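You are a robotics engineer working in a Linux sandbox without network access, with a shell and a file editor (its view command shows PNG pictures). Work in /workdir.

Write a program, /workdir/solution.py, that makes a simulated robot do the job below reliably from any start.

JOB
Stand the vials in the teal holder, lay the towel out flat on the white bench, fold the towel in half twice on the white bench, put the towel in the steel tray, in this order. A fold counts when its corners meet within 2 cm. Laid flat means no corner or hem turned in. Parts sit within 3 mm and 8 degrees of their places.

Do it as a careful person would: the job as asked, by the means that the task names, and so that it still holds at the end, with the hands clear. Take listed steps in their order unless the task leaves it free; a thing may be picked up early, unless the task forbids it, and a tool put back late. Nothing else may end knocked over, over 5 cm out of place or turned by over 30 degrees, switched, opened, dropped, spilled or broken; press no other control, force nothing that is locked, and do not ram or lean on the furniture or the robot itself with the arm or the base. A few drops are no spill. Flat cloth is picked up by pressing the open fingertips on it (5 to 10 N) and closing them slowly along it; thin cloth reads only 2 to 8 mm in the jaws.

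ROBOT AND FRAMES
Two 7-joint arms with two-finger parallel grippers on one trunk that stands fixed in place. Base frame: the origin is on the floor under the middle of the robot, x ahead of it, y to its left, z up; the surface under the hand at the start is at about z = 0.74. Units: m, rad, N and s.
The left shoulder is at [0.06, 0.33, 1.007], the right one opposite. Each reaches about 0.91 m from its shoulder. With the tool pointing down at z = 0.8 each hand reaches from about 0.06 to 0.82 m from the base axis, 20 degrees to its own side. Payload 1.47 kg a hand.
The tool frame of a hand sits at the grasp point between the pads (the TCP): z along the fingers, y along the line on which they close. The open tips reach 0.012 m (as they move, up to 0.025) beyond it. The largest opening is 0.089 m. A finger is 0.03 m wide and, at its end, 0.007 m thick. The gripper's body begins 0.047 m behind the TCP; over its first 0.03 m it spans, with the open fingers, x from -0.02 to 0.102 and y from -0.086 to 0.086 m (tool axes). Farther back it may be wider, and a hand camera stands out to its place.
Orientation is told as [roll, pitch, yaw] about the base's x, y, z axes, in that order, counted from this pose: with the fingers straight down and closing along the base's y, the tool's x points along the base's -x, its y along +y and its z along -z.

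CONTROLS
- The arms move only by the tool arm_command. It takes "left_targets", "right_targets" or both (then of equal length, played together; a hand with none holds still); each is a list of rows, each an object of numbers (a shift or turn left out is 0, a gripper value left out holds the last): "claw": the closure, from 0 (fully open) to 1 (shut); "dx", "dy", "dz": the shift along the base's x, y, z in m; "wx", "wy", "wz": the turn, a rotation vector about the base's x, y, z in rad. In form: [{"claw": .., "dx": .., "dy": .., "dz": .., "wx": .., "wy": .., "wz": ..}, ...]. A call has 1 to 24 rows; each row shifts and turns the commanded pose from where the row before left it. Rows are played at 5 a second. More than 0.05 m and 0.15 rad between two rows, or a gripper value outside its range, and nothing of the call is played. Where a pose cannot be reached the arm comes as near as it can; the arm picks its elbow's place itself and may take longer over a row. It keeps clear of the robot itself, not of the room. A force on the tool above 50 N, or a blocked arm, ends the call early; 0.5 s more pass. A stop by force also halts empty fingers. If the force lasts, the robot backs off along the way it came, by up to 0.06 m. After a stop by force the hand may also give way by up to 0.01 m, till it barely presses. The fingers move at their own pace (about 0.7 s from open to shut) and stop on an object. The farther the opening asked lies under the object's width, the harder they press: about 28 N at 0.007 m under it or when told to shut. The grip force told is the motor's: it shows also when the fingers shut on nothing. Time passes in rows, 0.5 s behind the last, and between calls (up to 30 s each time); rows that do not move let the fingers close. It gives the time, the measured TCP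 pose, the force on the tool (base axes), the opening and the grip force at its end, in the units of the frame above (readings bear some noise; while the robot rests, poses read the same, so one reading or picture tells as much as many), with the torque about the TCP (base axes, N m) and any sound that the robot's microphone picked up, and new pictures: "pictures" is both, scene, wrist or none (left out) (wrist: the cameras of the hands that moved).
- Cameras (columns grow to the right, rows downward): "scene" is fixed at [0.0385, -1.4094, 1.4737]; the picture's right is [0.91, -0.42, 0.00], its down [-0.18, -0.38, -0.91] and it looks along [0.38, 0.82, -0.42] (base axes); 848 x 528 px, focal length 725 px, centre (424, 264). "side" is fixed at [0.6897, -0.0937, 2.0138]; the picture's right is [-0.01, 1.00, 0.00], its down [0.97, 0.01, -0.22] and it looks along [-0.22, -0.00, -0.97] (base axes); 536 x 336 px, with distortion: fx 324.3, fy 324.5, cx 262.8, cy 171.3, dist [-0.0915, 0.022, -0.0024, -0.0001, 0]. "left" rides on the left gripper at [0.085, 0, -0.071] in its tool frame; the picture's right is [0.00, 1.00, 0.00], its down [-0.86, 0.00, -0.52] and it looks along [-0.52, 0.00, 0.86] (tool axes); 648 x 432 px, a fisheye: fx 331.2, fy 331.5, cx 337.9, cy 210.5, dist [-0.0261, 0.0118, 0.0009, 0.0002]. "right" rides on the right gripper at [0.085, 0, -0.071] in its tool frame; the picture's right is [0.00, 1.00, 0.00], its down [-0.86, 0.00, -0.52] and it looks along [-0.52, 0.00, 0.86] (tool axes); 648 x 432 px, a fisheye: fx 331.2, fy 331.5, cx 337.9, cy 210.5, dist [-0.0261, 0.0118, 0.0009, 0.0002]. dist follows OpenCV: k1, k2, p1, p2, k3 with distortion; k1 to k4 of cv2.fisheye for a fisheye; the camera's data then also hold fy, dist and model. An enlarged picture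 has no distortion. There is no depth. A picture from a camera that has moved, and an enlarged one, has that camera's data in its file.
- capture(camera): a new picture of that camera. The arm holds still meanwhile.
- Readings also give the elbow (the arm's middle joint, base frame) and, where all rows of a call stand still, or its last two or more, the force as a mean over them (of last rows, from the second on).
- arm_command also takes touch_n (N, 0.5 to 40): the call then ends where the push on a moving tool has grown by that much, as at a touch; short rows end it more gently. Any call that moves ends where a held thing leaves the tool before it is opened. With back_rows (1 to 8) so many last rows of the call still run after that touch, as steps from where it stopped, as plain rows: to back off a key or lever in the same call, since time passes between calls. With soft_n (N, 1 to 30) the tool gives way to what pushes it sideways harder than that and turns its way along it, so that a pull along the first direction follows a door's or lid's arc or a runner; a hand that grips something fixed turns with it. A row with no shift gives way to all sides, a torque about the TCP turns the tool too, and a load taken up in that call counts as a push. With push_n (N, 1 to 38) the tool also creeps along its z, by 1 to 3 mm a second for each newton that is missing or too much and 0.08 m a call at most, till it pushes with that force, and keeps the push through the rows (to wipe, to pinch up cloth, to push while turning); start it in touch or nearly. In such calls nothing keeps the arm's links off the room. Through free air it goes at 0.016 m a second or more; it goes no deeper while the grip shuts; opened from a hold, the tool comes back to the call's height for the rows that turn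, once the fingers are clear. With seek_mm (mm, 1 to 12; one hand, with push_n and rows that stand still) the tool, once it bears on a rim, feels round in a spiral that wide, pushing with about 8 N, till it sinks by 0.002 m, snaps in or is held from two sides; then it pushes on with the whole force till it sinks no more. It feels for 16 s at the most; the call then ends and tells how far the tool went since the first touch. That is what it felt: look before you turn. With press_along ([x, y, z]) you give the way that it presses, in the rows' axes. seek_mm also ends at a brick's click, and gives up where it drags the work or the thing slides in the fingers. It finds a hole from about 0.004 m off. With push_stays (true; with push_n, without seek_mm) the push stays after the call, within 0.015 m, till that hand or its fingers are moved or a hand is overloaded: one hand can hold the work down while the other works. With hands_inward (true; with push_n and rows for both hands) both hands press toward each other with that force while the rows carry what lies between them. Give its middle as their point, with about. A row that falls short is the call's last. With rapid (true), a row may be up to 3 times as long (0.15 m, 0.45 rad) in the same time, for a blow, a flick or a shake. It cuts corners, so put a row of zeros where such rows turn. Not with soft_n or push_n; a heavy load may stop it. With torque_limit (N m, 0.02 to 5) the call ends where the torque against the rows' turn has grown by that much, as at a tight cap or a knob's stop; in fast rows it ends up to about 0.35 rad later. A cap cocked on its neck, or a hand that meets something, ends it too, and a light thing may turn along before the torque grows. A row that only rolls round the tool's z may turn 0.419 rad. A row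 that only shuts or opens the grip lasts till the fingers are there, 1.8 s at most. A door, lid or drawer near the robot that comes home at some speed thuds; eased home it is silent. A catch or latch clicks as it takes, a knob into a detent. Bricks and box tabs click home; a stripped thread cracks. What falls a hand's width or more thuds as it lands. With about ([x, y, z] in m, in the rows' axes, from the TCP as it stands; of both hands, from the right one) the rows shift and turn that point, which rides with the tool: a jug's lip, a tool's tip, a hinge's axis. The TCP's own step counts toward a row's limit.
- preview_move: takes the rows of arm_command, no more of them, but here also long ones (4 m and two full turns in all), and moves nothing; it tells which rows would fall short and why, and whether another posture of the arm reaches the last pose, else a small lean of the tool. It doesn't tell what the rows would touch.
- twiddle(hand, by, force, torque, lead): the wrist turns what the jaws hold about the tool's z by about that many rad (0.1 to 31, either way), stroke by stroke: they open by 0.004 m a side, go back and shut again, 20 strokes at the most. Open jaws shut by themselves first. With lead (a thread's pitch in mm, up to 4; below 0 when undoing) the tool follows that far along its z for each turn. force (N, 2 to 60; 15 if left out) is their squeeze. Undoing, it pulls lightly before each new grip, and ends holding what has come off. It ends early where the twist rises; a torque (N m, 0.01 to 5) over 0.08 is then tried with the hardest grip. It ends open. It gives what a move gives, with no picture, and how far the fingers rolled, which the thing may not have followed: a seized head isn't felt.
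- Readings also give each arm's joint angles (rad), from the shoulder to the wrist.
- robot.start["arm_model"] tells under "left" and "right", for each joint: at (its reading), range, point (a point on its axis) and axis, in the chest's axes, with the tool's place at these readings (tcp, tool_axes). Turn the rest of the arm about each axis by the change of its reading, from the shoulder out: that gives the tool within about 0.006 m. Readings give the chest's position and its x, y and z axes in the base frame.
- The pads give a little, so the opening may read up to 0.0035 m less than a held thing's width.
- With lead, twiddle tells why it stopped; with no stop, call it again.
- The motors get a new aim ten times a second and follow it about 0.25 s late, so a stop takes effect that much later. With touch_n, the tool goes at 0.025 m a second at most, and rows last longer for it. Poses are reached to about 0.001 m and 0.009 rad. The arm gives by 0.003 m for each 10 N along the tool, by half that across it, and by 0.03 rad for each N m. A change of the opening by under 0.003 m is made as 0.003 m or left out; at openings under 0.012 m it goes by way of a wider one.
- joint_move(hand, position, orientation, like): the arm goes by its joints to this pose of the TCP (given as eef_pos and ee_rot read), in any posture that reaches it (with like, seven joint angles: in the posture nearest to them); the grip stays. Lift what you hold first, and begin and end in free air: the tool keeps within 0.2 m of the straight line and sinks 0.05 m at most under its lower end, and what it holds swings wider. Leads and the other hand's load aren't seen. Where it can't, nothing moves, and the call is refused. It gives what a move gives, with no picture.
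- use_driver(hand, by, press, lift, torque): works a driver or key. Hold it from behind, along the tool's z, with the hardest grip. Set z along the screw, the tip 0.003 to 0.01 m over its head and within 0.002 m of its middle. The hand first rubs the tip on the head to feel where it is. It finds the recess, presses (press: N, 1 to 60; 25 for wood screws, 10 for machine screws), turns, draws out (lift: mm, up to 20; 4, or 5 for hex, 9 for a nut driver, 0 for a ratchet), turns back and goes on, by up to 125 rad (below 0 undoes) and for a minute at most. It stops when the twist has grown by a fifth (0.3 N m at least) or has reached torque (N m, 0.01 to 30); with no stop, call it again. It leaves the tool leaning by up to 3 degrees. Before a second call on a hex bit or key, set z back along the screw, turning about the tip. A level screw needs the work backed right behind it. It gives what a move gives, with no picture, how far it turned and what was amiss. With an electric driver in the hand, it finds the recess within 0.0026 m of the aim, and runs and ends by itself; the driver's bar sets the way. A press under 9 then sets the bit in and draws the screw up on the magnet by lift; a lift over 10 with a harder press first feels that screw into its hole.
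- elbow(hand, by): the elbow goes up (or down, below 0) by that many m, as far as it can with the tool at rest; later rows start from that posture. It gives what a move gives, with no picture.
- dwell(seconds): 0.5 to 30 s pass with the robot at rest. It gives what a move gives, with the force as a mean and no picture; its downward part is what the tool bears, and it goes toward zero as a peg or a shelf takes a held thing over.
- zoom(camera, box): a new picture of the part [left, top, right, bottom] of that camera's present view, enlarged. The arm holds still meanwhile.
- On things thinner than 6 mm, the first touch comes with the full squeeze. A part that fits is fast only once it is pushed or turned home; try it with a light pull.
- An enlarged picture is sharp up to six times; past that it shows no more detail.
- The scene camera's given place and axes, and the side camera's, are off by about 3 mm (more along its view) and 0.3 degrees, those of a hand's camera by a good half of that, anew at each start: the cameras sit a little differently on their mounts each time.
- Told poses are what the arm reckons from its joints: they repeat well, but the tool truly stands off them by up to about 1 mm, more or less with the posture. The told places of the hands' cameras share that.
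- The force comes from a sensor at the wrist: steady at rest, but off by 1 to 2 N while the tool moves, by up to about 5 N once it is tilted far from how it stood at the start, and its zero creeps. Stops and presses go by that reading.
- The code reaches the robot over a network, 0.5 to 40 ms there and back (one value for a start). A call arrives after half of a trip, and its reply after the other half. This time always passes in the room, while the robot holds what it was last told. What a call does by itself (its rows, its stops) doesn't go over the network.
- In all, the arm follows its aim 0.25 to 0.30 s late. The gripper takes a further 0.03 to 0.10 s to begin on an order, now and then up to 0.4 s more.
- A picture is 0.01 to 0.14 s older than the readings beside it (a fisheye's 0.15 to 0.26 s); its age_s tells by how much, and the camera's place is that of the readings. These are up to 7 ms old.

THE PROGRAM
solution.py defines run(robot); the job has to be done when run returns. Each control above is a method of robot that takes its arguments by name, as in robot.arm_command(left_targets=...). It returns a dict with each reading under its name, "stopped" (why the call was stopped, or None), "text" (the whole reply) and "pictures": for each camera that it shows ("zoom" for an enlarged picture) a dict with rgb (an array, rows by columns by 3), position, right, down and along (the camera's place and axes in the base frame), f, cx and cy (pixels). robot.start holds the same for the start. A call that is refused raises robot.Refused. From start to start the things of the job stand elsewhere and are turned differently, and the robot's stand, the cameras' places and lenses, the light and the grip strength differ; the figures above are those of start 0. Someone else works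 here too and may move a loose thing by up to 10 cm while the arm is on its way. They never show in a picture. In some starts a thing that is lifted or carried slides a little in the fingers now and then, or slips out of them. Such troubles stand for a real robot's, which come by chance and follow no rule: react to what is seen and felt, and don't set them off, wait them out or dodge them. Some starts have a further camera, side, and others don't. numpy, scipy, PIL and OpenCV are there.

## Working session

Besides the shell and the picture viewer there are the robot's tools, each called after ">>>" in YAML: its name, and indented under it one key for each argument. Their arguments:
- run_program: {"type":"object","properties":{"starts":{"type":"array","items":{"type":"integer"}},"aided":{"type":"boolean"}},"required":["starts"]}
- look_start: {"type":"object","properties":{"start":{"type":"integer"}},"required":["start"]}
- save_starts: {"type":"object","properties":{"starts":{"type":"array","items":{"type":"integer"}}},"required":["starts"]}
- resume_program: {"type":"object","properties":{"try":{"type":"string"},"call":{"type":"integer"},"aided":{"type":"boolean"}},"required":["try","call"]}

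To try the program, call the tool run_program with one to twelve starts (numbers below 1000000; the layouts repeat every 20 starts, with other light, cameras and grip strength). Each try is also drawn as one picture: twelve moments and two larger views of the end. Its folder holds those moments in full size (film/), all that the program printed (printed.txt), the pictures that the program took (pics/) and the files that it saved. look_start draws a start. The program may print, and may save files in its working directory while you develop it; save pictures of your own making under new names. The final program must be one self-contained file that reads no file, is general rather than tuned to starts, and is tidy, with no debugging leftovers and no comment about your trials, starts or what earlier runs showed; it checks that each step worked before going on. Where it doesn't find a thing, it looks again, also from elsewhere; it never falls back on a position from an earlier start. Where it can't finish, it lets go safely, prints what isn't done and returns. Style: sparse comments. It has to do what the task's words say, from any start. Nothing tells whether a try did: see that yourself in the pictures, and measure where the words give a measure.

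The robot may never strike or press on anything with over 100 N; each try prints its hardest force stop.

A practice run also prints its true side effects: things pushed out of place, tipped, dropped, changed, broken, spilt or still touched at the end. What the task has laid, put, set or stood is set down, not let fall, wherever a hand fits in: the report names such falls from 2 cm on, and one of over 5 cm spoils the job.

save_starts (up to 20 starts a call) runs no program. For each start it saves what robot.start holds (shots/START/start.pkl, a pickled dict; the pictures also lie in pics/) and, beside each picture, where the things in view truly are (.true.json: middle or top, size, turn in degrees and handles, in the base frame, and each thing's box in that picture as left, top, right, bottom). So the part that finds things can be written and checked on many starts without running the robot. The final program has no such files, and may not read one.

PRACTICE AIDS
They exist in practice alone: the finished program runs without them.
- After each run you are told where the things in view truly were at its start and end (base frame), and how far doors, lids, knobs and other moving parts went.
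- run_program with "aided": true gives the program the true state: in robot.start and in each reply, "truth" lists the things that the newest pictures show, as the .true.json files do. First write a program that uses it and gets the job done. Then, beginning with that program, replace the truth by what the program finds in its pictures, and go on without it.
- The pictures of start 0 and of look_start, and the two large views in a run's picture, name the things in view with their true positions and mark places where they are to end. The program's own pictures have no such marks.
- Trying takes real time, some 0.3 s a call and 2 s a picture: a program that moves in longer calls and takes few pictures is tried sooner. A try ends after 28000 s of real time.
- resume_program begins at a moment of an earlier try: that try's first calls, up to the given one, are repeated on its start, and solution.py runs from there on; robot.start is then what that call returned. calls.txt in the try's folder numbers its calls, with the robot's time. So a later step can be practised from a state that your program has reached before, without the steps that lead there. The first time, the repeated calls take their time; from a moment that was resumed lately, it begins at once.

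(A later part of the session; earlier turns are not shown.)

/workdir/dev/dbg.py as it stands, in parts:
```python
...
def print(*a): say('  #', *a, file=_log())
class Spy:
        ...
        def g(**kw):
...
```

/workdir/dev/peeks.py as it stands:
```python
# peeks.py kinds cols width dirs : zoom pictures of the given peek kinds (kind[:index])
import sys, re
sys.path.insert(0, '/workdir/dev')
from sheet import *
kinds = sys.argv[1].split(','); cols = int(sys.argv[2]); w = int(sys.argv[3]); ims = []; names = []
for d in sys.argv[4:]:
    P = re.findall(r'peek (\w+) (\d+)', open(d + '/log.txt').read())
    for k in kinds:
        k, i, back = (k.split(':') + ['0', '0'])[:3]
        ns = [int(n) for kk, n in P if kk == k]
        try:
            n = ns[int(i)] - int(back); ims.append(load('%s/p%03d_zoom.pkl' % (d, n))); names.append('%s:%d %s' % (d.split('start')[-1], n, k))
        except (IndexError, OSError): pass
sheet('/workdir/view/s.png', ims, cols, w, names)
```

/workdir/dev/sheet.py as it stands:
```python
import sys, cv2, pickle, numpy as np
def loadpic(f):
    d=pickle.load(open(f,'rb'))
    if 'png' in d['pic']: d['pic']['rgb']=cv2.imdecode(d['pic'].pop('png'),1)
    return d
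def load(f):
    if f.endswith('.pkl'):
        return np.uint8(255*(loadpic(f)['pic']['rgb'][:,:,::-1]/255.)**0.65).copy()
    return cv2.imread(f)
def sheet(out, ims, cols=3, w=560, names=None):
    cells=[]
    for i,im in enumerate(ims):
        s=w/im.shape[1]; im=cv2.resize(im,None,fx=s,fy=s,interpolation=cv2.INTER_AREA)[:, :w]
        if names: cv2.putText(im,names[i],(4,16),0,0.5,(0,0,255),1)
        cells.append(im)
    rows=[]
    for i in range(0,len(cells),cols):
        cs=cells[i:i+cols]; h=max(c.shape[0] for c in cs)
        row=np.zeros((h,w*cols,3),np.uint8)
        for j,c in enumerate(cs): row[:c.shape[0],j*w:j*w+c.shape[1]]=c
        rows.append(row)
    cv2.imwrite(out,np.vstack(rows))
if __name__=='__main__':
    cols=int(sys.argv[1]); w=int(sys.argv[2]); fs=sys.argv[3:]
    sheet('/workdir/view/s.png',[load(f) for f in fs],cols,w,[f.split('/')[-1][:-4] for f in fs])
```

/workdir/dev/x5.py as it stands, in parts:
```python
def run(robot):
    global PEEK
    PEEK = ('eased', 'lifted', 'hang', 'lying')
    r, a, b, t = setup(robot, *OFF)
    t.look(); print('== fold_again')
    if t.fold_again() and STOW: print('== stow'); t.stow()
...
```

View /workdir/view/s.png

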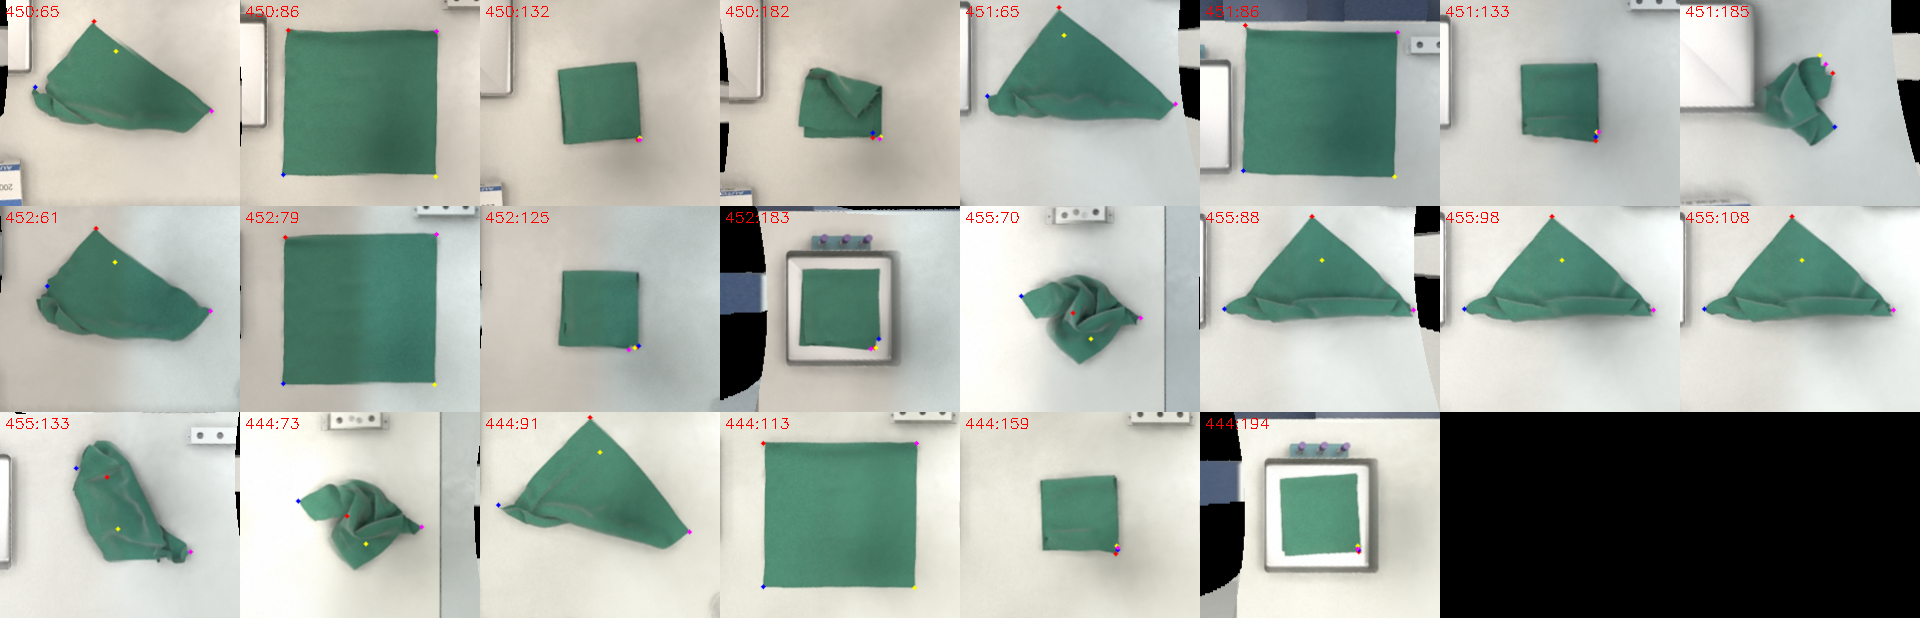

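```bash
cd /workdir && cat > dev/ends.py <<'E'
# ends.py dirs : corner x positions (mm) through the flip
import sys,re,numpy as np
for d in sys.argv[1:]:
    t=open(d+'/log.txt').read()
    if '== fold_again' not in t: continue
    pre,t=t.split('== fold_again')[:2]; t=t.split('== stow')[0]
    T=[np.array(eval(m))*1000 for m in re.findall(r'TRUE n\d+ open \S+ top \S+ (\[\[.*?\]\])',pre[-400:]+t)]
    o=np.argsort(-T[0][:,0]); far=re.findall(r'# far \[(\S+)',t)
    print(d[-3:],' | '.join(' '.join('%d'%x for x in c[o][:,0]) for c in T[:1]+T[-2:]),'far',far,'z',T[-2][o][2:,2]-740, re.findall(r'sides \[.*?\]',t)[-1], re.findall(r'L n\d (\[.*?\] r\[.*?\])',t[t.rindex('# far'):])[:2])
E
python3 dev/ends.py runs/069* runs/067_start40[0247]; python3 dev/peeks.py turned:0,lying:1 6 320 runs/069_start444 runs/069_start451 runs/069_start454 runs/069_start458 runs/069_start452 runs/069_start453
```

```text
444 674 669 316 315 | 665 662 680 670 | 665 662 680 670 far ['0.677', '0.667'] z [3. 7.] sides [0.182 0.18  0.165 0.18 ] ['[0.6388,0.089,0.7835] r[0.34,0.05,1.58]', '[0.6661,0.0905,0.8538] r[0.23,0.09,1.58]']
449 669 662 310 306 | 658 652 660 655 | 658 652 660 655 far ['0.668', '0.66'] z [ 4. 10.] sides [0.182 0.181 0.175 0.182] ['[0.633,0.0927,0.7829] r[0.35,0.04,1.57]', '[0.6605,0.0936,0.8538] r[0.25,0.08,1.57]']
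450 667 661 312 304 | 657 651 656 651 | 657 651 656 651 far ['0.661', '0.658'] z [ 5. 13.] sides [0.185 0.178 0.185 0.181] ['[0.6324,0.0911,0.782] r[0.38,0.03,1.58]', '[0.6593,0.0927,0.8533] r[0.25,0.09,1.59]']
451 720 718 364 362 | 714 714 727 736 | 714 714 727 736 far ['0.7247', '0.7117'] z [5. 1.] sides [0.187 0.181 0.165 0.182] ['[0.6817,0.0951,0.7826] r[0.21,0.1,1.58]', '[0.7084,0.0972,0.8526] r[0.08,0.14,1.58]']
452 673 669 320 313 | 675 669 667 666 | 675 669 667 666 far ['0.6695', '0.6655'] z [5. 6.] sides [0.177 0.179 0.188 0.181] ['[0.6389,0.0866,0.7824] r[0.34,0.04,1.57]', '[0.666,0.0875,0.8536] r[0.23,0.09,1.58]']
453 669 663 311 310 | 655 651 661 654 | 655 651 661 654 far ['0.6665', '0.6605'] z [6. 8.] sides [0.184 0.181 0.17  0.18 ] ['[0.6348,0.0916,0.7835] r[0.36,0.04,1.58]', '[0.6622,0.0924,0.8539] r[0.25,0.08,1.58]']
454 664 663 310 308 | 654 655 673 667 | 654 655 673 667 far ['0.668', '0.659'] z [2. 4.] sides [0.167 0.18  0.182 0.174] ['[0.6321,0.0895,0.7838] r[0.35,0.04,1.58]', '[0.6603,0.0914,0.8545] r[0.25,0.08,1.58]']
456 668 661 309 306 | 655 651 658 652 | 655 651 658 652 far ['0.6635', '0.66'] z [ 8. 10.] sides [0.186 0.181 0.175 0.18 ] ['[0.6335,0.089,0.7828] r[0.36,0.04,1.58]', '[0.6614,0.0901,0.8545] r[0.25,0.09,1.59]']
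457 666 664 310 308 | 658 656 661 652 | 658 656 661 652 far ['0.664', '0.66'] z [ 6. 11.] sides [0.18  0.18  0.184 0.179] ['[0.6328,0.0928,0.783] r[0.36,0.04,1.58]', '[0.6601,0.0944,0.8536] r[0.24,0.09,1.58]']
458 667 663 314 307 | 662 657 657 656 | 662 657 657 656 far ['0.6655', '0.6615'] z [ 8. 10.] sides [0.182 0.177 0.178 0.18 ] ['[0.6344,0.0934,0.7817] r[0.36,0.04,1.58]', '[0.6616,0.0958,0.852] r[0.25,0.09,1.59]']
459 664 660 308 305 | 657 654 656 650 | 657 654 656 650 far ['0.6644', '0.6604'] z [11. 12.] sides [0.184 0.181 0.178 0.18 ] ['[0.635,0.1451,0.7821] r[0.41,0.02,1.59]', '[0.6626,0.1462,0.8539] r[0.3,0.05,1.59]']
400 667 660 308 305 | 653 649 652 645 | 653 649 652 645 far ['0.6615', '0.6565'] z [7. 9.] sides [0.183 0.178 0.178 0.183] ['[0.6298,0.0954,0.7819] r[0.38,0.03,1.58]', '[0.6508,0.0959,0.8107] r[0.37,0.03,1.58]']
402 670 661 315 307 | 660 654 656 654 | 660 654 656 654 far ['0.6665', '0.6615'] z [6. 8.] sides [0.184 0.178 0.177 0.183] ['[0.6354,0.1047,0.7824] r[0.37,0.03,1.58]', '[0.654,0.1059,0.8004] r[0.37,0.02,1.58]']
404 671 670 317 316 | 660 660 667 659 | 660 660 667 659 far ['0.6725', '0.6675'] z [ 9. 11.] sides [0.182 0.18  0.173 0.184] ['[0.6392,0.0895,0.784] r[0.34,0.04,1.58]', '[0.6603,0.0905,0.811] r[0.34,0.04,1.58]']
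407 664 659 315 311 | 653 649 647 660 | 653 649 647 660 far ['0.6635', '0.656'] z [15. 10.] sides [0.178 0.184 0.178 0.179] ['[0.629,0.0911,0.7819] r[0.38,0.03,1.58]', '[0.6484,0.0927,0.8008] r[0.38,0.03,1.58]']
```

View /workdir/view/s.png

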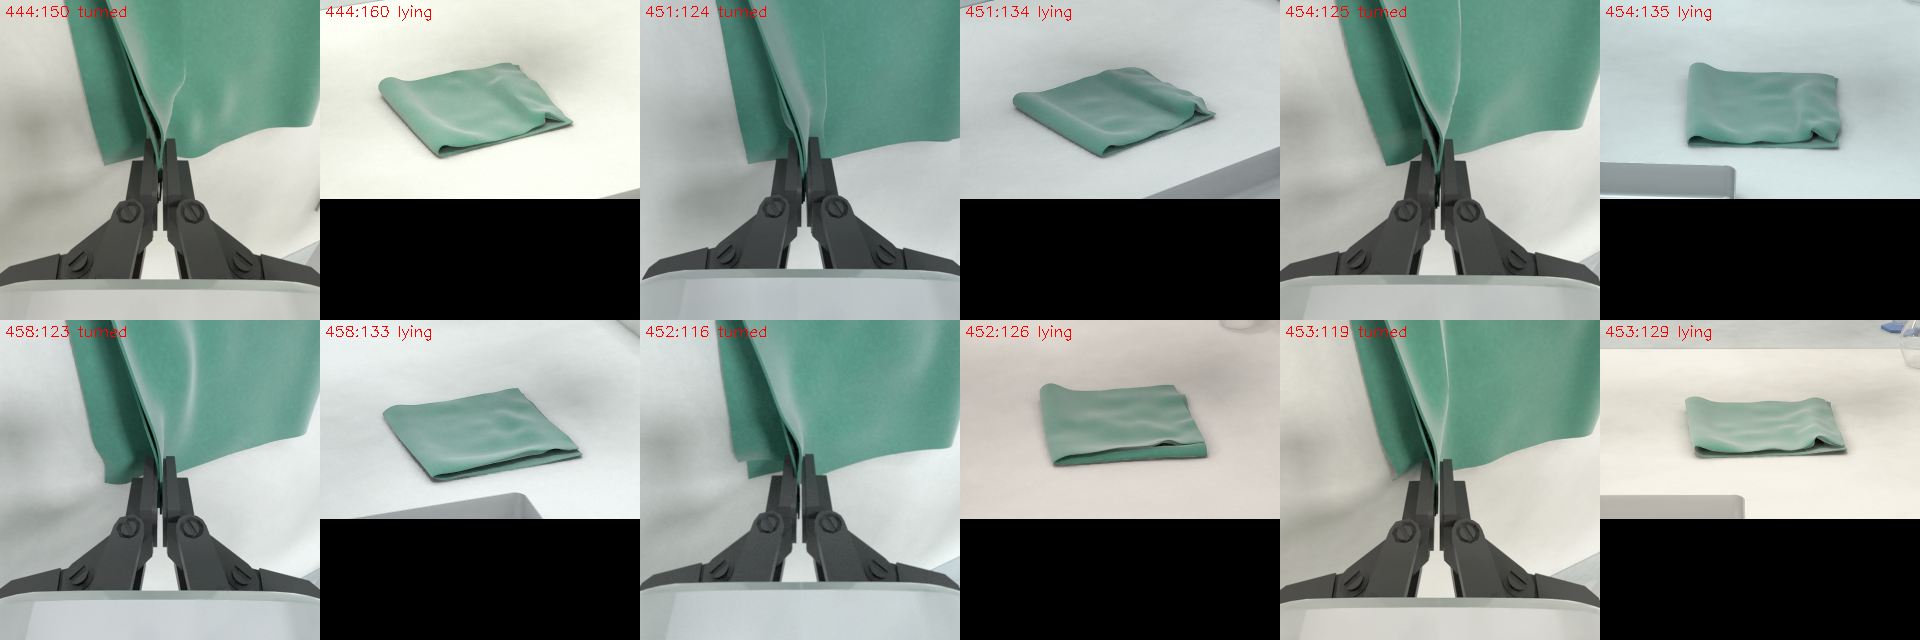

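```bash
cd /workdir; sed -n '/== stow/,$p' runs/069_start450/log.txt | grep -v TRUE | cut -c1-250 | head -42; python3 dev/peeks.py scooped:1,scooped:2,scooped:3 6 320 runs/069_start450 runs/069_start452 runs/069_start451 runs/069_start458 runs/069_start456 runs/069_start454  runs/069_start459
```

```text
  # == stow
134 arm_command 2s t=255.3 R n9 [0.4899,-0.0732,0.8488] r[-0.11,-0.01,1.67] F[0.2,-0.2,0.1] w0.0375 g0 j7 2.06 
135 capture 1s {'camera': 'right'} [[0.656,0.1,0.745],[0.651,0.105,0.753],[0.651,0.104,0.741],[0.657,0.104,0.742]] open 0.26 top 0.756
  # take right [ 0.4901 -0.0877] [ 0.4907 -0.0882] -4.61 [0.1094 0.0114]
136 arm_command 3s t=257.0 R n5 [0.4936,-0.0717,0.7669] r[-0.12,0.0,1.67] F[-0.4,-0.6,3.2] w0.0375 g1 j7 2.09 
137 arm_command 3s t=257.8 R n1 [0.4938,-0.0716,0.7668] r[-0.11,0.0,1.67] F[-1.9,-1.8,6.5] w0.0381 g1 j7 2.09 
138 arm_command 4s t=259.0 R n1 [0.4942,-0.0708,0.7667] r[-0.12,-0.0,1.67] F[-0.9,0.1,5.7] w0.0219 g2 j7 2.09 
139 arm_command 4s t=259.9 R n1 [0.4945,-0.0708,0.767] r[-0.12,-0.01,1.67] F[-0.6,0.2,6.1] w0.0135 g5 j7 2.09 
140 arm_command 27s t=265.5 R n1 [0.4953,-0.0704,0.7683] r[-0.12,-0.01,1.68] F[-1.2,-0.7,8.3] w0.0076 g11 j7 2.09 
141 arm_command 6s t=266.9 R n4 [0.4926,-0.0719,0.797] r[-0.12,-0.0,1.67] F[0.5,-0.2,-0.3] w0.0024 g28 j7 2.08 
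  # widths [0.0024]
142 arm_command 5s t=268.1 R n3 [0.4948,-0.0706,0.7761] r[-0.12,-0.01,1.68] F[-0.3,-0.7,6.9] w0.0024 g28 j7 2.08 
143 arm_command 5s t=269.5 R n4 [0.4984,-0.0659,0.7669] r[-0.11,0.0,1.68] F[0.0,-0.5,2.2] w0.0383 g0 j7 2.09 
144 arm_command 2s t=270.3 R n1 [0.4986,-0.0659,0.7667] r[-0.11,0.0,1.68] F[-1.4,-1.7,6.3] w0.0389 g2 j7 2.09 
145 arm_command 5s t=271.5 R n1 [0.4992,-0.0654,0.7669] r[-0.11,0.0,1.68] F[-1.1,-0.1,5.7] w0.0219 g2 j7 2.09 
146 arm_command 4s t=272.4 R n1 [0.4999,-0.0652,0.7672] r[-0.12,0.0,1.68] F[-0.4,0.0,7.2] w0.0140 g5 j7 2.09 
147 arm_command 33s t=278.0 R n1 [0.5007,-0.0648,0.7679] r[-0.12,-0.0,1.68] F[1.1,0.8,7.2] w0.0073 g15 j7 2.08 
148 arm_command 8s t=279.4 R n4 [0.4983,-0.066,0.7974] r[-0.11,0.0,1.68] F[0.4,-0.1,-0.1] w0.0041 g7 j7 2.08 
  # widths [0.0041]
149 arm_command 8s t=281.0 R n5 [0.503,-0.0669,0.8063] r[-0.25,-0.19,1.7] F[0.7,0.1,0.0] w0.0041 g6 j7 1.82 
150 capture 2s {'camera': 'left'} [[0.641,0.065,0.747],[0.633,0.065,0.753],[0.638,0.084,0.741],[0.643,0.083,0.742]] open 0.23 top 0.813
  # pack corner [0.4709 0.0966] [0.4566 0.074 ]
151 joint_move 14s t=284.3 L n0 [0.5471,0.1158,0.8577] r[0.8,0.0,-1.97] F[0.1,0.2,-0.1] w0.0159 g0 j7 1.42 R n0 [0.503,-0.0669,0.806] r[-0.25,-0.19,1.7] F[0.3,-0.2,-0.2] w0.0041 g6 j7 1.82 {'hand': 'left','position': [0.546835897991276,0.115923051532
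152 arm_command 7s t=285.7 L n4 [0.4316,0.0646,0.8278] r[0.81,0.0,-1.96] F[0.2,0.9,0.1] w0.0699 g0 j7 1.38 
153 arm_command 13s t=287.5 R n6 [0.5037,-0.0669,0.8062] r[-0.25,-0.19,1.7] F[0.6,-0.5,-0.3] w0.0041 g6 j7 1.83 
154 arm_command 9s t=289.3 L n6 [0.4689,-0.0131,0.7897] r[0.81,0.0,-1.97] F[-2.1,0.3,0.8] w0.0699 g1 j7 1.24 
155 arm_command 19s t=293.1 L n16 [0.5169,0.0274,0.7847] r[0.8,0.0,-1.96] F[0.1,0.7,-0.1] w0.0691 g0 j7 1.27 
156 arm_command 7s t=294.7 L n5 [0.511,0.0353,0.785] r[0.8,0.0,-1.96] F[0.3,0.5,0.0] w0.0691 g0 j7 1.29 R n5 [0.4972,-0.0658,0.7863] r[-0.24,-0.11,1.69] F[0.3,-0.5,0.1] w0.0035 g28 j7 2.00 
157 arm_command 6s t=296.1 L n4 [0.5044,0.0539,0.7843] r[0.8,0.0,-1.96] F[0.0,0.6,-0.3] w0.0691 g0 j7 1.32 {'touch_n': 8.0}
158 zoom 2s {'camera': 'left','box': [138,135,538,385]} [[0.641,0.063,0.748],[0.628,0.064,0.753],[0.638,0.082,0.741],[0.643,0.081,0.742]] open 0.2 top 0.793
  #   peek scooped 158 [0.0691, 0.0035]
159 arm_command 9s t=298.3 L n8 [0.4781,0.0647,0.7635] r[0.8,0.0,-1.96] F[0.3,0.6,-0.1] w0.0000 g22 j7 1.36 
  # widths [0.0, 0.0035]
160 arm_command 8s t=300.5 L n8 [0.4177,0.0584,0.7795] r[0.8,0.0,-1.96] F[0.3,0.8,-0.4] w0.0200 g0 j7 1.40 
161 arm_command 7s t=301.9 R n4 [0.5037,-0.067,0.8062] r[-0.25,-0.19,1.71] F[0.4,-0.2,-0.2] w0.0035 g28 j7 1.81 
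162 arm_command 10s t=304.2 L n7 [0.4706,-0.0127,0.7887] r[0.8,0.0,-1.96] F[-2.1,0.8,1.4] w0.0705 g1 j7 1.19 
163 arm_command 17s t=308.0 L n16 [0.5163,0.0276,0.7852] r[0.8,-0.0,-1.97] F[0.5,0.8,-0.1] w0.0699 g0 j7 1.23 
164 arm_command 7s t=309.6 L n5 [0.5106,0.0356,0.7852] r[0.8,-0.0,-1.97] F[0.7,0.8,-0.3] w0.0699 g0 j7 1.24 R n5 [0.4977,-0.0652,0.7874] r[-0.24,-0.11,1.69] F[0.3,-0.5,0.3] w0.0035 g28 j7 2.00 
165 arm_command 5s t=311.0 L n4 [0.5034,0.0532,0.7849] r[0.8,-0.0,-1.97] F[0.6,0.8,-0.1] w0.0699 g0 j7 1.27 {'touch_n': 8.0}
166 zoom 2s {'camera': 'left','box': [138,135,538,385]} [[0.641,0.063,0.748],[0.628,0.064,0.753],[0.639,0.082,0.741],[0.644,0.081,0.742]] open 0.21 top 0.794
  #   peek scooped 166 [0.0699, 0.0035]
167 arm_command 8s t=313.3 L n8 [0.4773,0.0648,0.7637] r[0.8,-0.0,-1.97] F[0.5,0.9,-0.2] w0.0000 g22 j7 1.32 
```

View /workdir/view/s.png

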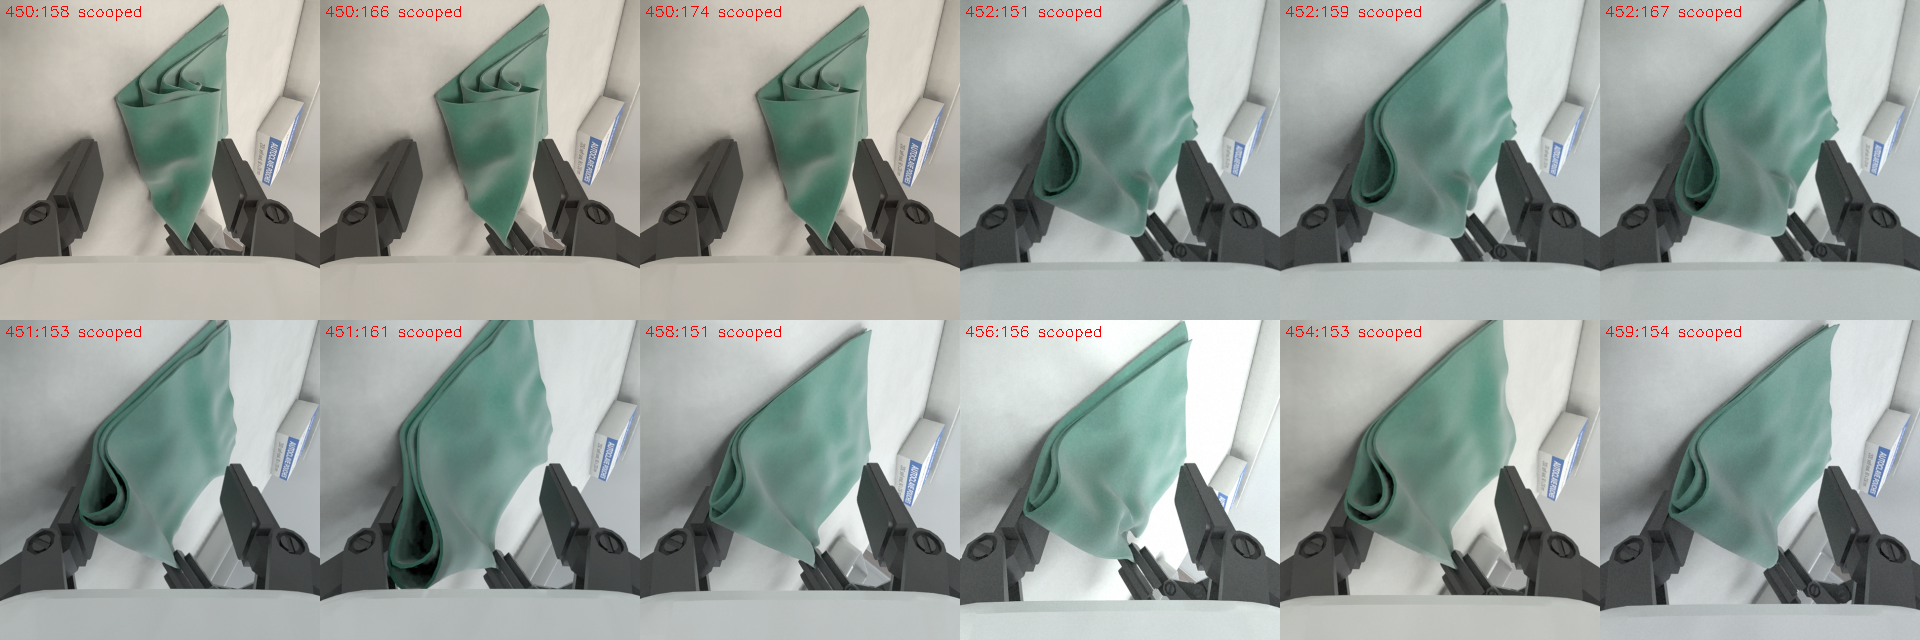

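```bash
cd /workdir && cat > dev/stows.py <<'E'
import sys,re,numpy as np
for d in sys.argv[1:]:
    t=open(d+'/log.txt').read()
    if '== stow' not in t: continue
    pre,t=t.split('== stow')[:2]
    q=np.array(eval(re.findall(r'quad (\[\[.*?\]\])',pre)[-1])); 
    out=[d[-3:], re.findall(r'sides (\[.*?\])',pre)[-1].replace('0.','')]
    for l in t.split('pack corner')[0].split('\n'):
        m=re.search(r'R n(\d+) \[(.*?)\] r\S+ F\[(.*?)\] w(\S+) g(\d+)',l)
        if m and float(m[2].split(',')[2])<.8: out.append('%.1f/g%s/F%.0f'%(1000*float(m[4]),m[5],float(m[3].split(',')[2])))
        if 'widths' in l: out.append('|')
    out.append(re.findall(r'pack corner (.*)',t)[0] if 'pack corner' in t else '')
    print(*out)
E
python3 dev/stows.py runs/067* runs/069*; python3 dev/sheet.py 4 480 runs/069_start450/p135_right.pkl runs/069_start456/p13[0-9]_right.pkl runs/069_start458/p135_right.pkl runs/069_start452/p128_right.pkl  runs/069_start450/p150_left.pkl runs/069_start458/p14[0-9]_left.pkl runs/069_start456/p14[0-9]_left.pkl
```

```text
400 [183 178 178 183] 38.4/g0/F1 38.8/g1/F8 24.3/g1/F8 12.7/g2/F7 6.8/g24/F9 4.7/g18/F-1 | [0.4681 0.0907] [0.4557 0.081 ]
402 [184 178 177 183] 37.6/g0/F3 38.0/g2/F6 21.6/g1/F6 13.2/g4/F5 7.2/g25/F9 4.8/g18/F-0 | [0.4713 0.1038] [0.4602 0.0887]
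404 [182 18  173 184] 38.3/g1/F2 38.9/g2/F7 24.0/g1/F7 13.5/g7/F7 7.6/g23/F10 4.3/g28/F0 | [0.481  0.0889] [0.4718 0.0746]
407 [178 184 178 179] 38.2/g0/F2 38.2/g0/F6 24.2/g1/F7 11.7/g3/F7 3.1/g11/F6 3.1/g11/F-0 | [0.4751 0.0936] [0.4621 0.08  ]
423 [179 173 181 181] 37.8/g0/F3 37.8/g1/F6 23.8/g0/F6 12.5/g2/F5 4.7/g21/F5 4.3/g22/F0 | [0.4794 0.1   ] [0.4665 0.0943]
428 [183 179 185 18 ] 38.4/g0/F1 38.9/g2/F8 22.5/g2/F9 13.7/g2/F7 8.0/g14/F7 4.4/g28/F0 | [0.4755 0.0934] [0.4646 0.0813]
444 [182 18  165 18 ] 38.9/g0/F3 38.9/g1/F6 24.5/g1/F8 11.3/g7/F6 4.8/g28/F8 4.3/g28/F-1 | [0.4933 0.0942] [0.4852 0.0806]
449 [182 181 175 182] 37.6/g0/F2 38.0/g1/F8 22.4/g2/F9 14.4/g5/F7 8.4/g24/F9 4.0/g28/F-0 | [0.4735 0.0946] [0.469  0.0803]
450 [185 178 185 181] 37.5/g1/F3 38.1/g1/F6 21.9/g2/F6 13.5/g5/F6 7.6/g11/F8 2.4/g28/F-0 | 2.4/g28/F7 38.3/g0/F2 38.9/g2/F6 21.9/g2/F6 14.0/g5/F7 7.3/g15/F7 4.1/g7/F-0 | [0.4709 0.0966] [0.4566 0.074 ]
451 [187 181 165 182] 37.4/g0/F1 38.1/g2/F6 38.1/g2/F8 23.4/g1/F8 14.3/g5/F7 6.6/g9/F7 4.6/g23/F-0 | [0.5526 0.1002] [0.5457 0.0915]
452 [177 179 188 181] 37.5/g0/F1 37.5/g1/F6 24.0/g0/F1 12.5/g1/F2 4.5/g5/F2 2.5/g28/F-1 | 2.5/g28/F1 38.0/g0/F2 38.7/g1/F6 21.5/g2/F8 13.5/g5/F7 4.0/g6/F6 4.0/g6/F-1 | [0.4903 0.0893] [0.4709 0.0737]
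453 [184 181 17  18 ] 37.6/g0/F1 38.0/g1/F6 24.3/g1/F7 12.7/g5/F6 6.8/g10/F6 4.0/g28/F0 | [0.4721 0.0903] [0.4603 0.0748]
454 [167 18  182 174] 38.4/g1/F2 38.7/g1/F6 24.0/g1/F6 13.1/g4/F6 6.1/g14/F6 4.5/g28/F0 | [0.4898 0.0918] [0.482  0.0851]
456 [186 181 175 18 ] 37.5/g0/F2 38.1/g2/F7 24.3/g1/F7 12.4/g5/F8 6.7/g10/F8 2.4/g28/F-0 | 2.4/g28/F4 37.5/g0/F1 38.1/g1/F6 22.4/g2/F7 14.3/g6/F8 5.7/g20/F8 4.9/g18/F-0 | [0.4638 0.094 ] [0.4568 0.0772]
457 [18  18  184 179] 38.4/g0/F2 38.8/g1/F7 24.0/g1/F7 13.6/g4/F6 7.6/g22/F9 4.4/g28/F-0 | [0.4776 0.0931] [0.4685 0.0851]
458 [182 177 178 18 ] 37.2/g0/F2 37.6/g1/F6 24.0/g1/F8 13.6/g4/F7 7.7/g26/F10 4.8/g19/F0 | [0.4773 0.0969] [0.4688 0.0842]
459 [184 181 178 18 ] 38.0/g1/F4 38.0/g1/F6 23.7/g1/F6 12.3/g3/F6 4.4/g22/F7 4.4/g22/F-0 | [0.4723 0.1444] [0.46   0.1298]
```

View /workdir/view/s.png

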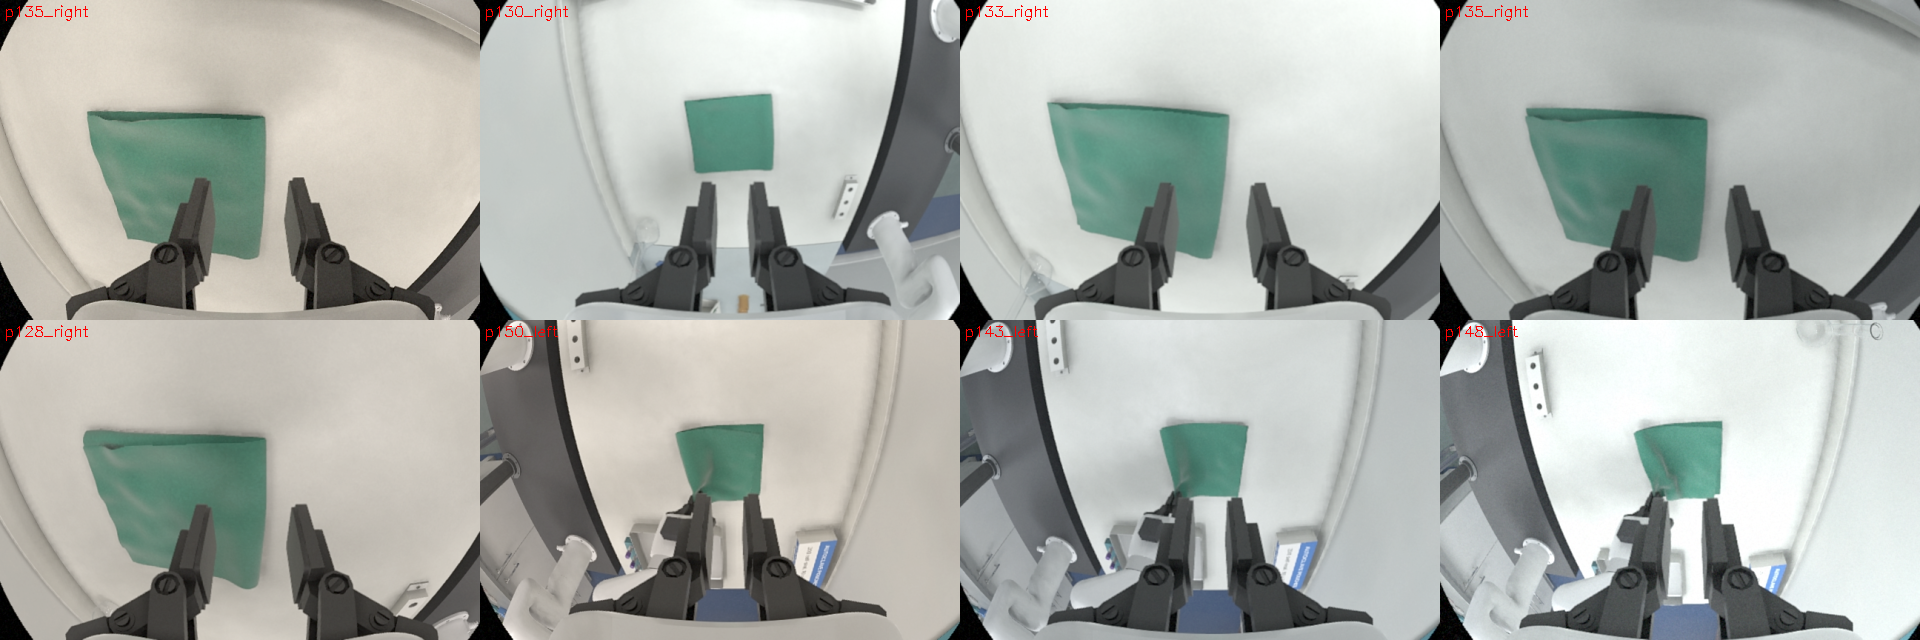

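```bash
cd /workdir && sed -n '/== spread/,$p' runs/069_start455/log.txt | grep -v "TRUE\|capture" | cut -c1-260 | grep -v "^[0-9]* arm_command.*L n1 " | head -48; python3 dev/sheet.py 4 480 runs/069_start455/p09[0-6]_*.pkl runs/069_start455/p04[0-9]_*.pkl
```

```text
  # == spread
  # corners [([0.646, 0.385], 1.34), ([0.577, 0.121], 1.46), ([0.631, 0.135], 1.82), ([0.755, 0.246], 1.97), ([0.543, 0.208], 2.27), ([0.684, 0.173], 2.33)]
  # spot [ 0.546 -0.038] pair {'left': array([0.6463, 0.3852]), 'right': array([0.5774, 0.1208])} False
  # NOTE diag
44 arm_command 3s t=78.1 L n10 [0.6463,0.3706,0.8492] r[0.0,0.01,-1.53] F[0.0,0.4,0.2] w0.0403 g0 j7 1.41 R n10 [0.5995,0.1592,0.8503] r[0.01,-0.09,1.07] F[0.2,0.4,-0.1] w0.0400 g0 j7 2.71 
  # take left [0.6463 0.3852] [0.6459 0.3882] 4.76 [0. 0.]
  # take right [0.5774 0.1208] [0.5732 0.1163] -5.22 [0.0485 0.0875]
47 arm_command 4s t=79.8 L n5 [0.6471,0.3719,0.765] r[-0.0,0.0,-1.52] F[0.1,-0.4,3.2] w0.0403 g1 j7 1.38 R n5 [0.5955,0.1559,0.7699] r[0.0,-0.09,1.07] F[-0.6,-0.6,6.8] w0.0403 g1 j7 2.69 
53 arm_command 5s t=90.5 L n4 [0.6459,0.3723,0.7968] r[0.0,0.0,-1.52] F[-0.1,0.1,-0.1] w0.0035 g4 j7 1.38 R n4 [0.5941,0.1544,0.7948] r[-0.0,-0.08,1.07] F[0.5,0.6,-0.5] w0.0000 g23 j7 2.70 
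  # widths [0.0035, 0.0]
54 arm_command 3s t=91.7 L n3 [0.6469,0.3718,0.773] r[0.0,-0.0,-1.52] F[0.1,0.2,0.2] w0.0035 g4 j7 1.37 R n3 [0.5945,0.1547,0.773] r[-0.0,-0.08,1.07] F[0.7,1.1,0.1] w0.0000 g23 j7 2.69 
55 arm_command 5s t=93.0 R n4 [0.5984,0.1609,0.7697] r[0.01,-0.08,1.06] F[-0.2,0.1,5.7] w0.0400 g1 j7 2.71 
56 arm_command 4s t=94.2 R n1 [0.5979,0.1622,0.7706] r[0.01,-0.09,1.06] F[-1.4,0.5,6.7] w0.0250 g1 j7 2.71 
57 arm_command 4s t=95.4 R n1 [0.5983,0.1621,0.7707] r[0.0,-0.09,1.06] F[-1.3,0.1,6.9] w0.0128 g1 j7 2.71 
58 arm_command 5s t=96.7 R n1 [0.5981,0.162,0.77] r[0.01,-0.08,1.06] F[-0.9,0.9,5.6] w0.0000 g23 j7 2.71 
59 arm_command 4s t=98.1 L n4 [0.6465,0.3724,0.7986] r[0.0,0.0,-1.52] F[0.1,0.1,0.0] w0.0035 g3 j7 1.38 R n4 [0.5974,0.1593,0.7955] r[0.01,-0.08,1.06] F[0.0,0.6,-0.5] w0.0000 g23 j7 2.71 
  # widths [0.0035, 0.0]
60 arm_command 4s t=99.2 L n3 [0.6463,0.3717,0.7725] r[0.0,-0.0,-1.52] F[0.0,0.2,0.2] w0.0035 g3 j7 1.37 R n3 [0.5976,0.1597,0.7729] r[0.01,-0.08,1.06] F[0.3,0.5,0.0] w0.0000 g23 j7 2.71 
61 arm_command 6s t=100.6 R n4 [0.5997,0.1644,0.7697] r[0.0,-0.1,1.07] F[-0.5,0.1,6.2] w0.0403 g0 j7 2.70 
62 arm_command 4s t=101.8 R n1 [0.5995,0.1659,0.7706] r[0.0,-0.11,1.06] F[-0.4,0.7,6.8] w0.0250 g1 j7 2.70 
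63 arm_command 5s t=102.9 R n1 [0.6,0.1657,0.7706] r[0.0,-0.1,1.07] F[-0.9,1.4,6.4] w0.0125 g0 j7 2.70 
64 arm_command 4s t=104.1 R n1 [0.6003,0.1654,0.7699] r[0.0,-0.1,1.06] F[-0.9,1.1,7.3] w0.0000 g22 j7 2.71 
65 arm_command 4s t=105.5 L n4 [0.6465,0.3723,0.7998] r[0.0,0.0,-1.52] F[-0.1,0.0,-0.1] w0.0035 g3 j7 1.39 R n4 [0.5991,0.1627,0.7959] r[0.0,-0.1,1.06] F[0.0,0.3,-1.0] w0.0000 g23 j7 2.71 
  # widths [0.0035, 0.0]
66 arm_command 5s t=106.8 L n3 [0.6459,0.3717,0.7729] r[0.0,-0.0,-1.52] F[-0.1,0.0,0.1] w0.0035 g3 j7 1.37 R n3 [0.5994,0.1628,0.7721] r[0.0,-0.1,1.06] F[0.6,0.5,-0.2] w0.0000 g22 j7 2.71 
67 arm_command 6s t=109.7 L n6 [0.6467,0.3717,0.8814] r[0.0,-0.0,-1.52] F[-0.2,0.1,0.0] w0.0294 g0 j7 1.42 R n6 [0.5988,0.1629,0.8815] r[-0.01,-0.13,1.06] F[0.4,0.8,-0.2] w0.0301 g0 j7 2.72 
68 arm_command 2s t=112.7 L n8 [0.6163,0.394,1.1395] r[-0.01,-0.0,-1.57] F[0.0,0.1,-0.1] w0.0157 g0 j7 1.38 R n8 [0.5065,0.0078,1.1397] r[-0.0,-0.0,1.57] F[0.2,0.4,-0.1] w0.0160 g0 j7 2.17 
  # cloth share 0.250 whole 1 ragged 0.022 sides [0.164 0.151 0.223 0.19 ] missing [0.001 0.008 0.005 0.013] quad [[0.643, 0.383], [0.541, 0.254], [0.59, 0.111], [0.77, 0.243]]
  # corners [([0.648, 0.385], 1.35), ([0.599, 0.109], 1.59), ([0.757, 0.248], 1.91), ([0.649, 0.141], 2.11), ([0.692, 0.175], 2.24)]
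  # spot [ 0.546 -0.038] pair {'left': array([0.6483, 0.3852]), 'right': array([0.5994, 0.1088])} False
  # NOTE diag
71 arm_command 2s t=116.1 L n10 [0.6495,0.3691,0.8494] r[-0.01,-0.0,-1.51] F[-0.1,0.0,-0.1] w0.0397 g0 j7 1.43 R n10 [0.6069,0.1514,0.851] r[-0.01,-0.12,1.4] F[0.2,0.7,-0.2] w0.0400 g0 j7 2.35 
  # take left [0.6483 0.3852] [0.6502 0.3883] 4.77 [0. 0.]
  # take right [0.5994 0.1088] [0.6001 0.1077] -4.89 [0.0215 0.1181]
74 arm_command 3s t=117.8 L n5 [0.6517,0.3727,0.7659] r[0.0,-0.0,-1.51] F[-0.5,0.1,5.1] w0.0400 g1 j7 1.38 R n5 [0.6081,0.1505,0.7679] r[0.0,-0.13,1.39] F[0.6,0.4,4.0] w0.0400 g1 j7 2.33 
80 arm_command 7s t=128.9 L n4 [0.6518,0.3724,0.7969] r[-0.0,-0.0,-1.52] F[0.0,0.0,0.0] w0.0045 g8 j7 1.40 R n4 [0.6079,0.1504,0.7956] r[-0.0,-0.13,1.39] F[0.4,0.6,-0.5] w0.0026 g6 j7 2.33 
  # widths [0.0045, 0.0026]
81 arm_command 18s t=133.3 L n15 [0.4955,0.0733,1.1241] r[-0.0,0.01,-1.32] F[-0.1,0.2,-0.2] w0.0045 g7 j7 2.34 R n15 [0.4946,-0.1506,1.1232] r[0.01,0.0,1.58] F[0.2,1.0,0.0] w0.0026 g6 j7 1.95 
82 arm_command 19s t=139.4 L n24 [0.4947,0.1448,1.1249] r[-0.0,0.01,-1.32] F[0.2,0.0,-0.1] w0.0045 g7 j7 2.23 R n24 [0.4948,-0.2222,1.123] r[0.01,0.0,1.58] F[0.1,1.2,-0.4] w0.0026 g6 j7 1.83 {'touch_n': 2.5}
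83 arm_command 6s t=140.8 L n4 [0.4947,0.1571,1.1247] r[-0.0,0.01,-1.32] F[0.1,0.0,-0.3] w0.0045 g7 j7 2.20 R n4 [0.4949,-0.235,1.1227] r[0.01,0.0,1.58] F[0.0,1.3,-0.3] w0.0026 g5 j7 1.81 {'touch_n': 2.5}
  # apart 0.3912974710898106 [ 0.1  0.  -0.3] [ 0.   1.3 -0.3] 0.0045 0.0026
84 arm_command 21s t=146.2 L n24 [0.674,0.238,0.768] r[-0.01,0.01,-1.32] F[0.1,0.0,0.1] w0.0045 g7 j7 1.82 R n24 [0.6753,-0.155,0.769] r[0.01,0.0,1.58] F[-0.8,1.0,3.8] w0.0026 g6 j7 1.66 
85 arm_command 7s t=149.0 L n6 [0.6742,0.2373,0.8776] r[-0.0,0.01,-1.32] F[0.2,0.2,0.4] w0.0445 g0 j7 1.85 R n6 [0.6737,-0.1548,0.8769] r[0.01,0.0,1.58] F[0.3,0.6,0.4] w0.0451 g0 j7 1.70 
86 arm_command 3s t=151.6 L n9 [0.5445,0.1117,1.1377] r[-0.0,0.01,-1.57] F[0.1,0.4,-0.1] w0.0157 g0 j7 1.96 R n9 [0.5446,-0.1894,1.1361] r[0.01,0.0,1.57] F[0.2,0.8,-0.2] w0.0160 g0 j7 1.81 
  # cloth share 0.446 whole 1 ragged 0.060 sides [0.14  0.324 0.011 0.336] missing [0.004 0.022 0.003 0.004] quad [[0.539, 0.108], [0.431, 0.018], [0.683, -0.186], [0.678, -0.197]]
  # corners [([0.671, -0.199], 1.18), ([0.685, 0.239], 1.55), ([0.451, 0.006], 1.61)]
  # spot [ 0.548 -0.036] pair {'left': array([0.6846, 0.2386]), 'right': array([0.4508, 0.0057])} True
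  # NOTE hem
```

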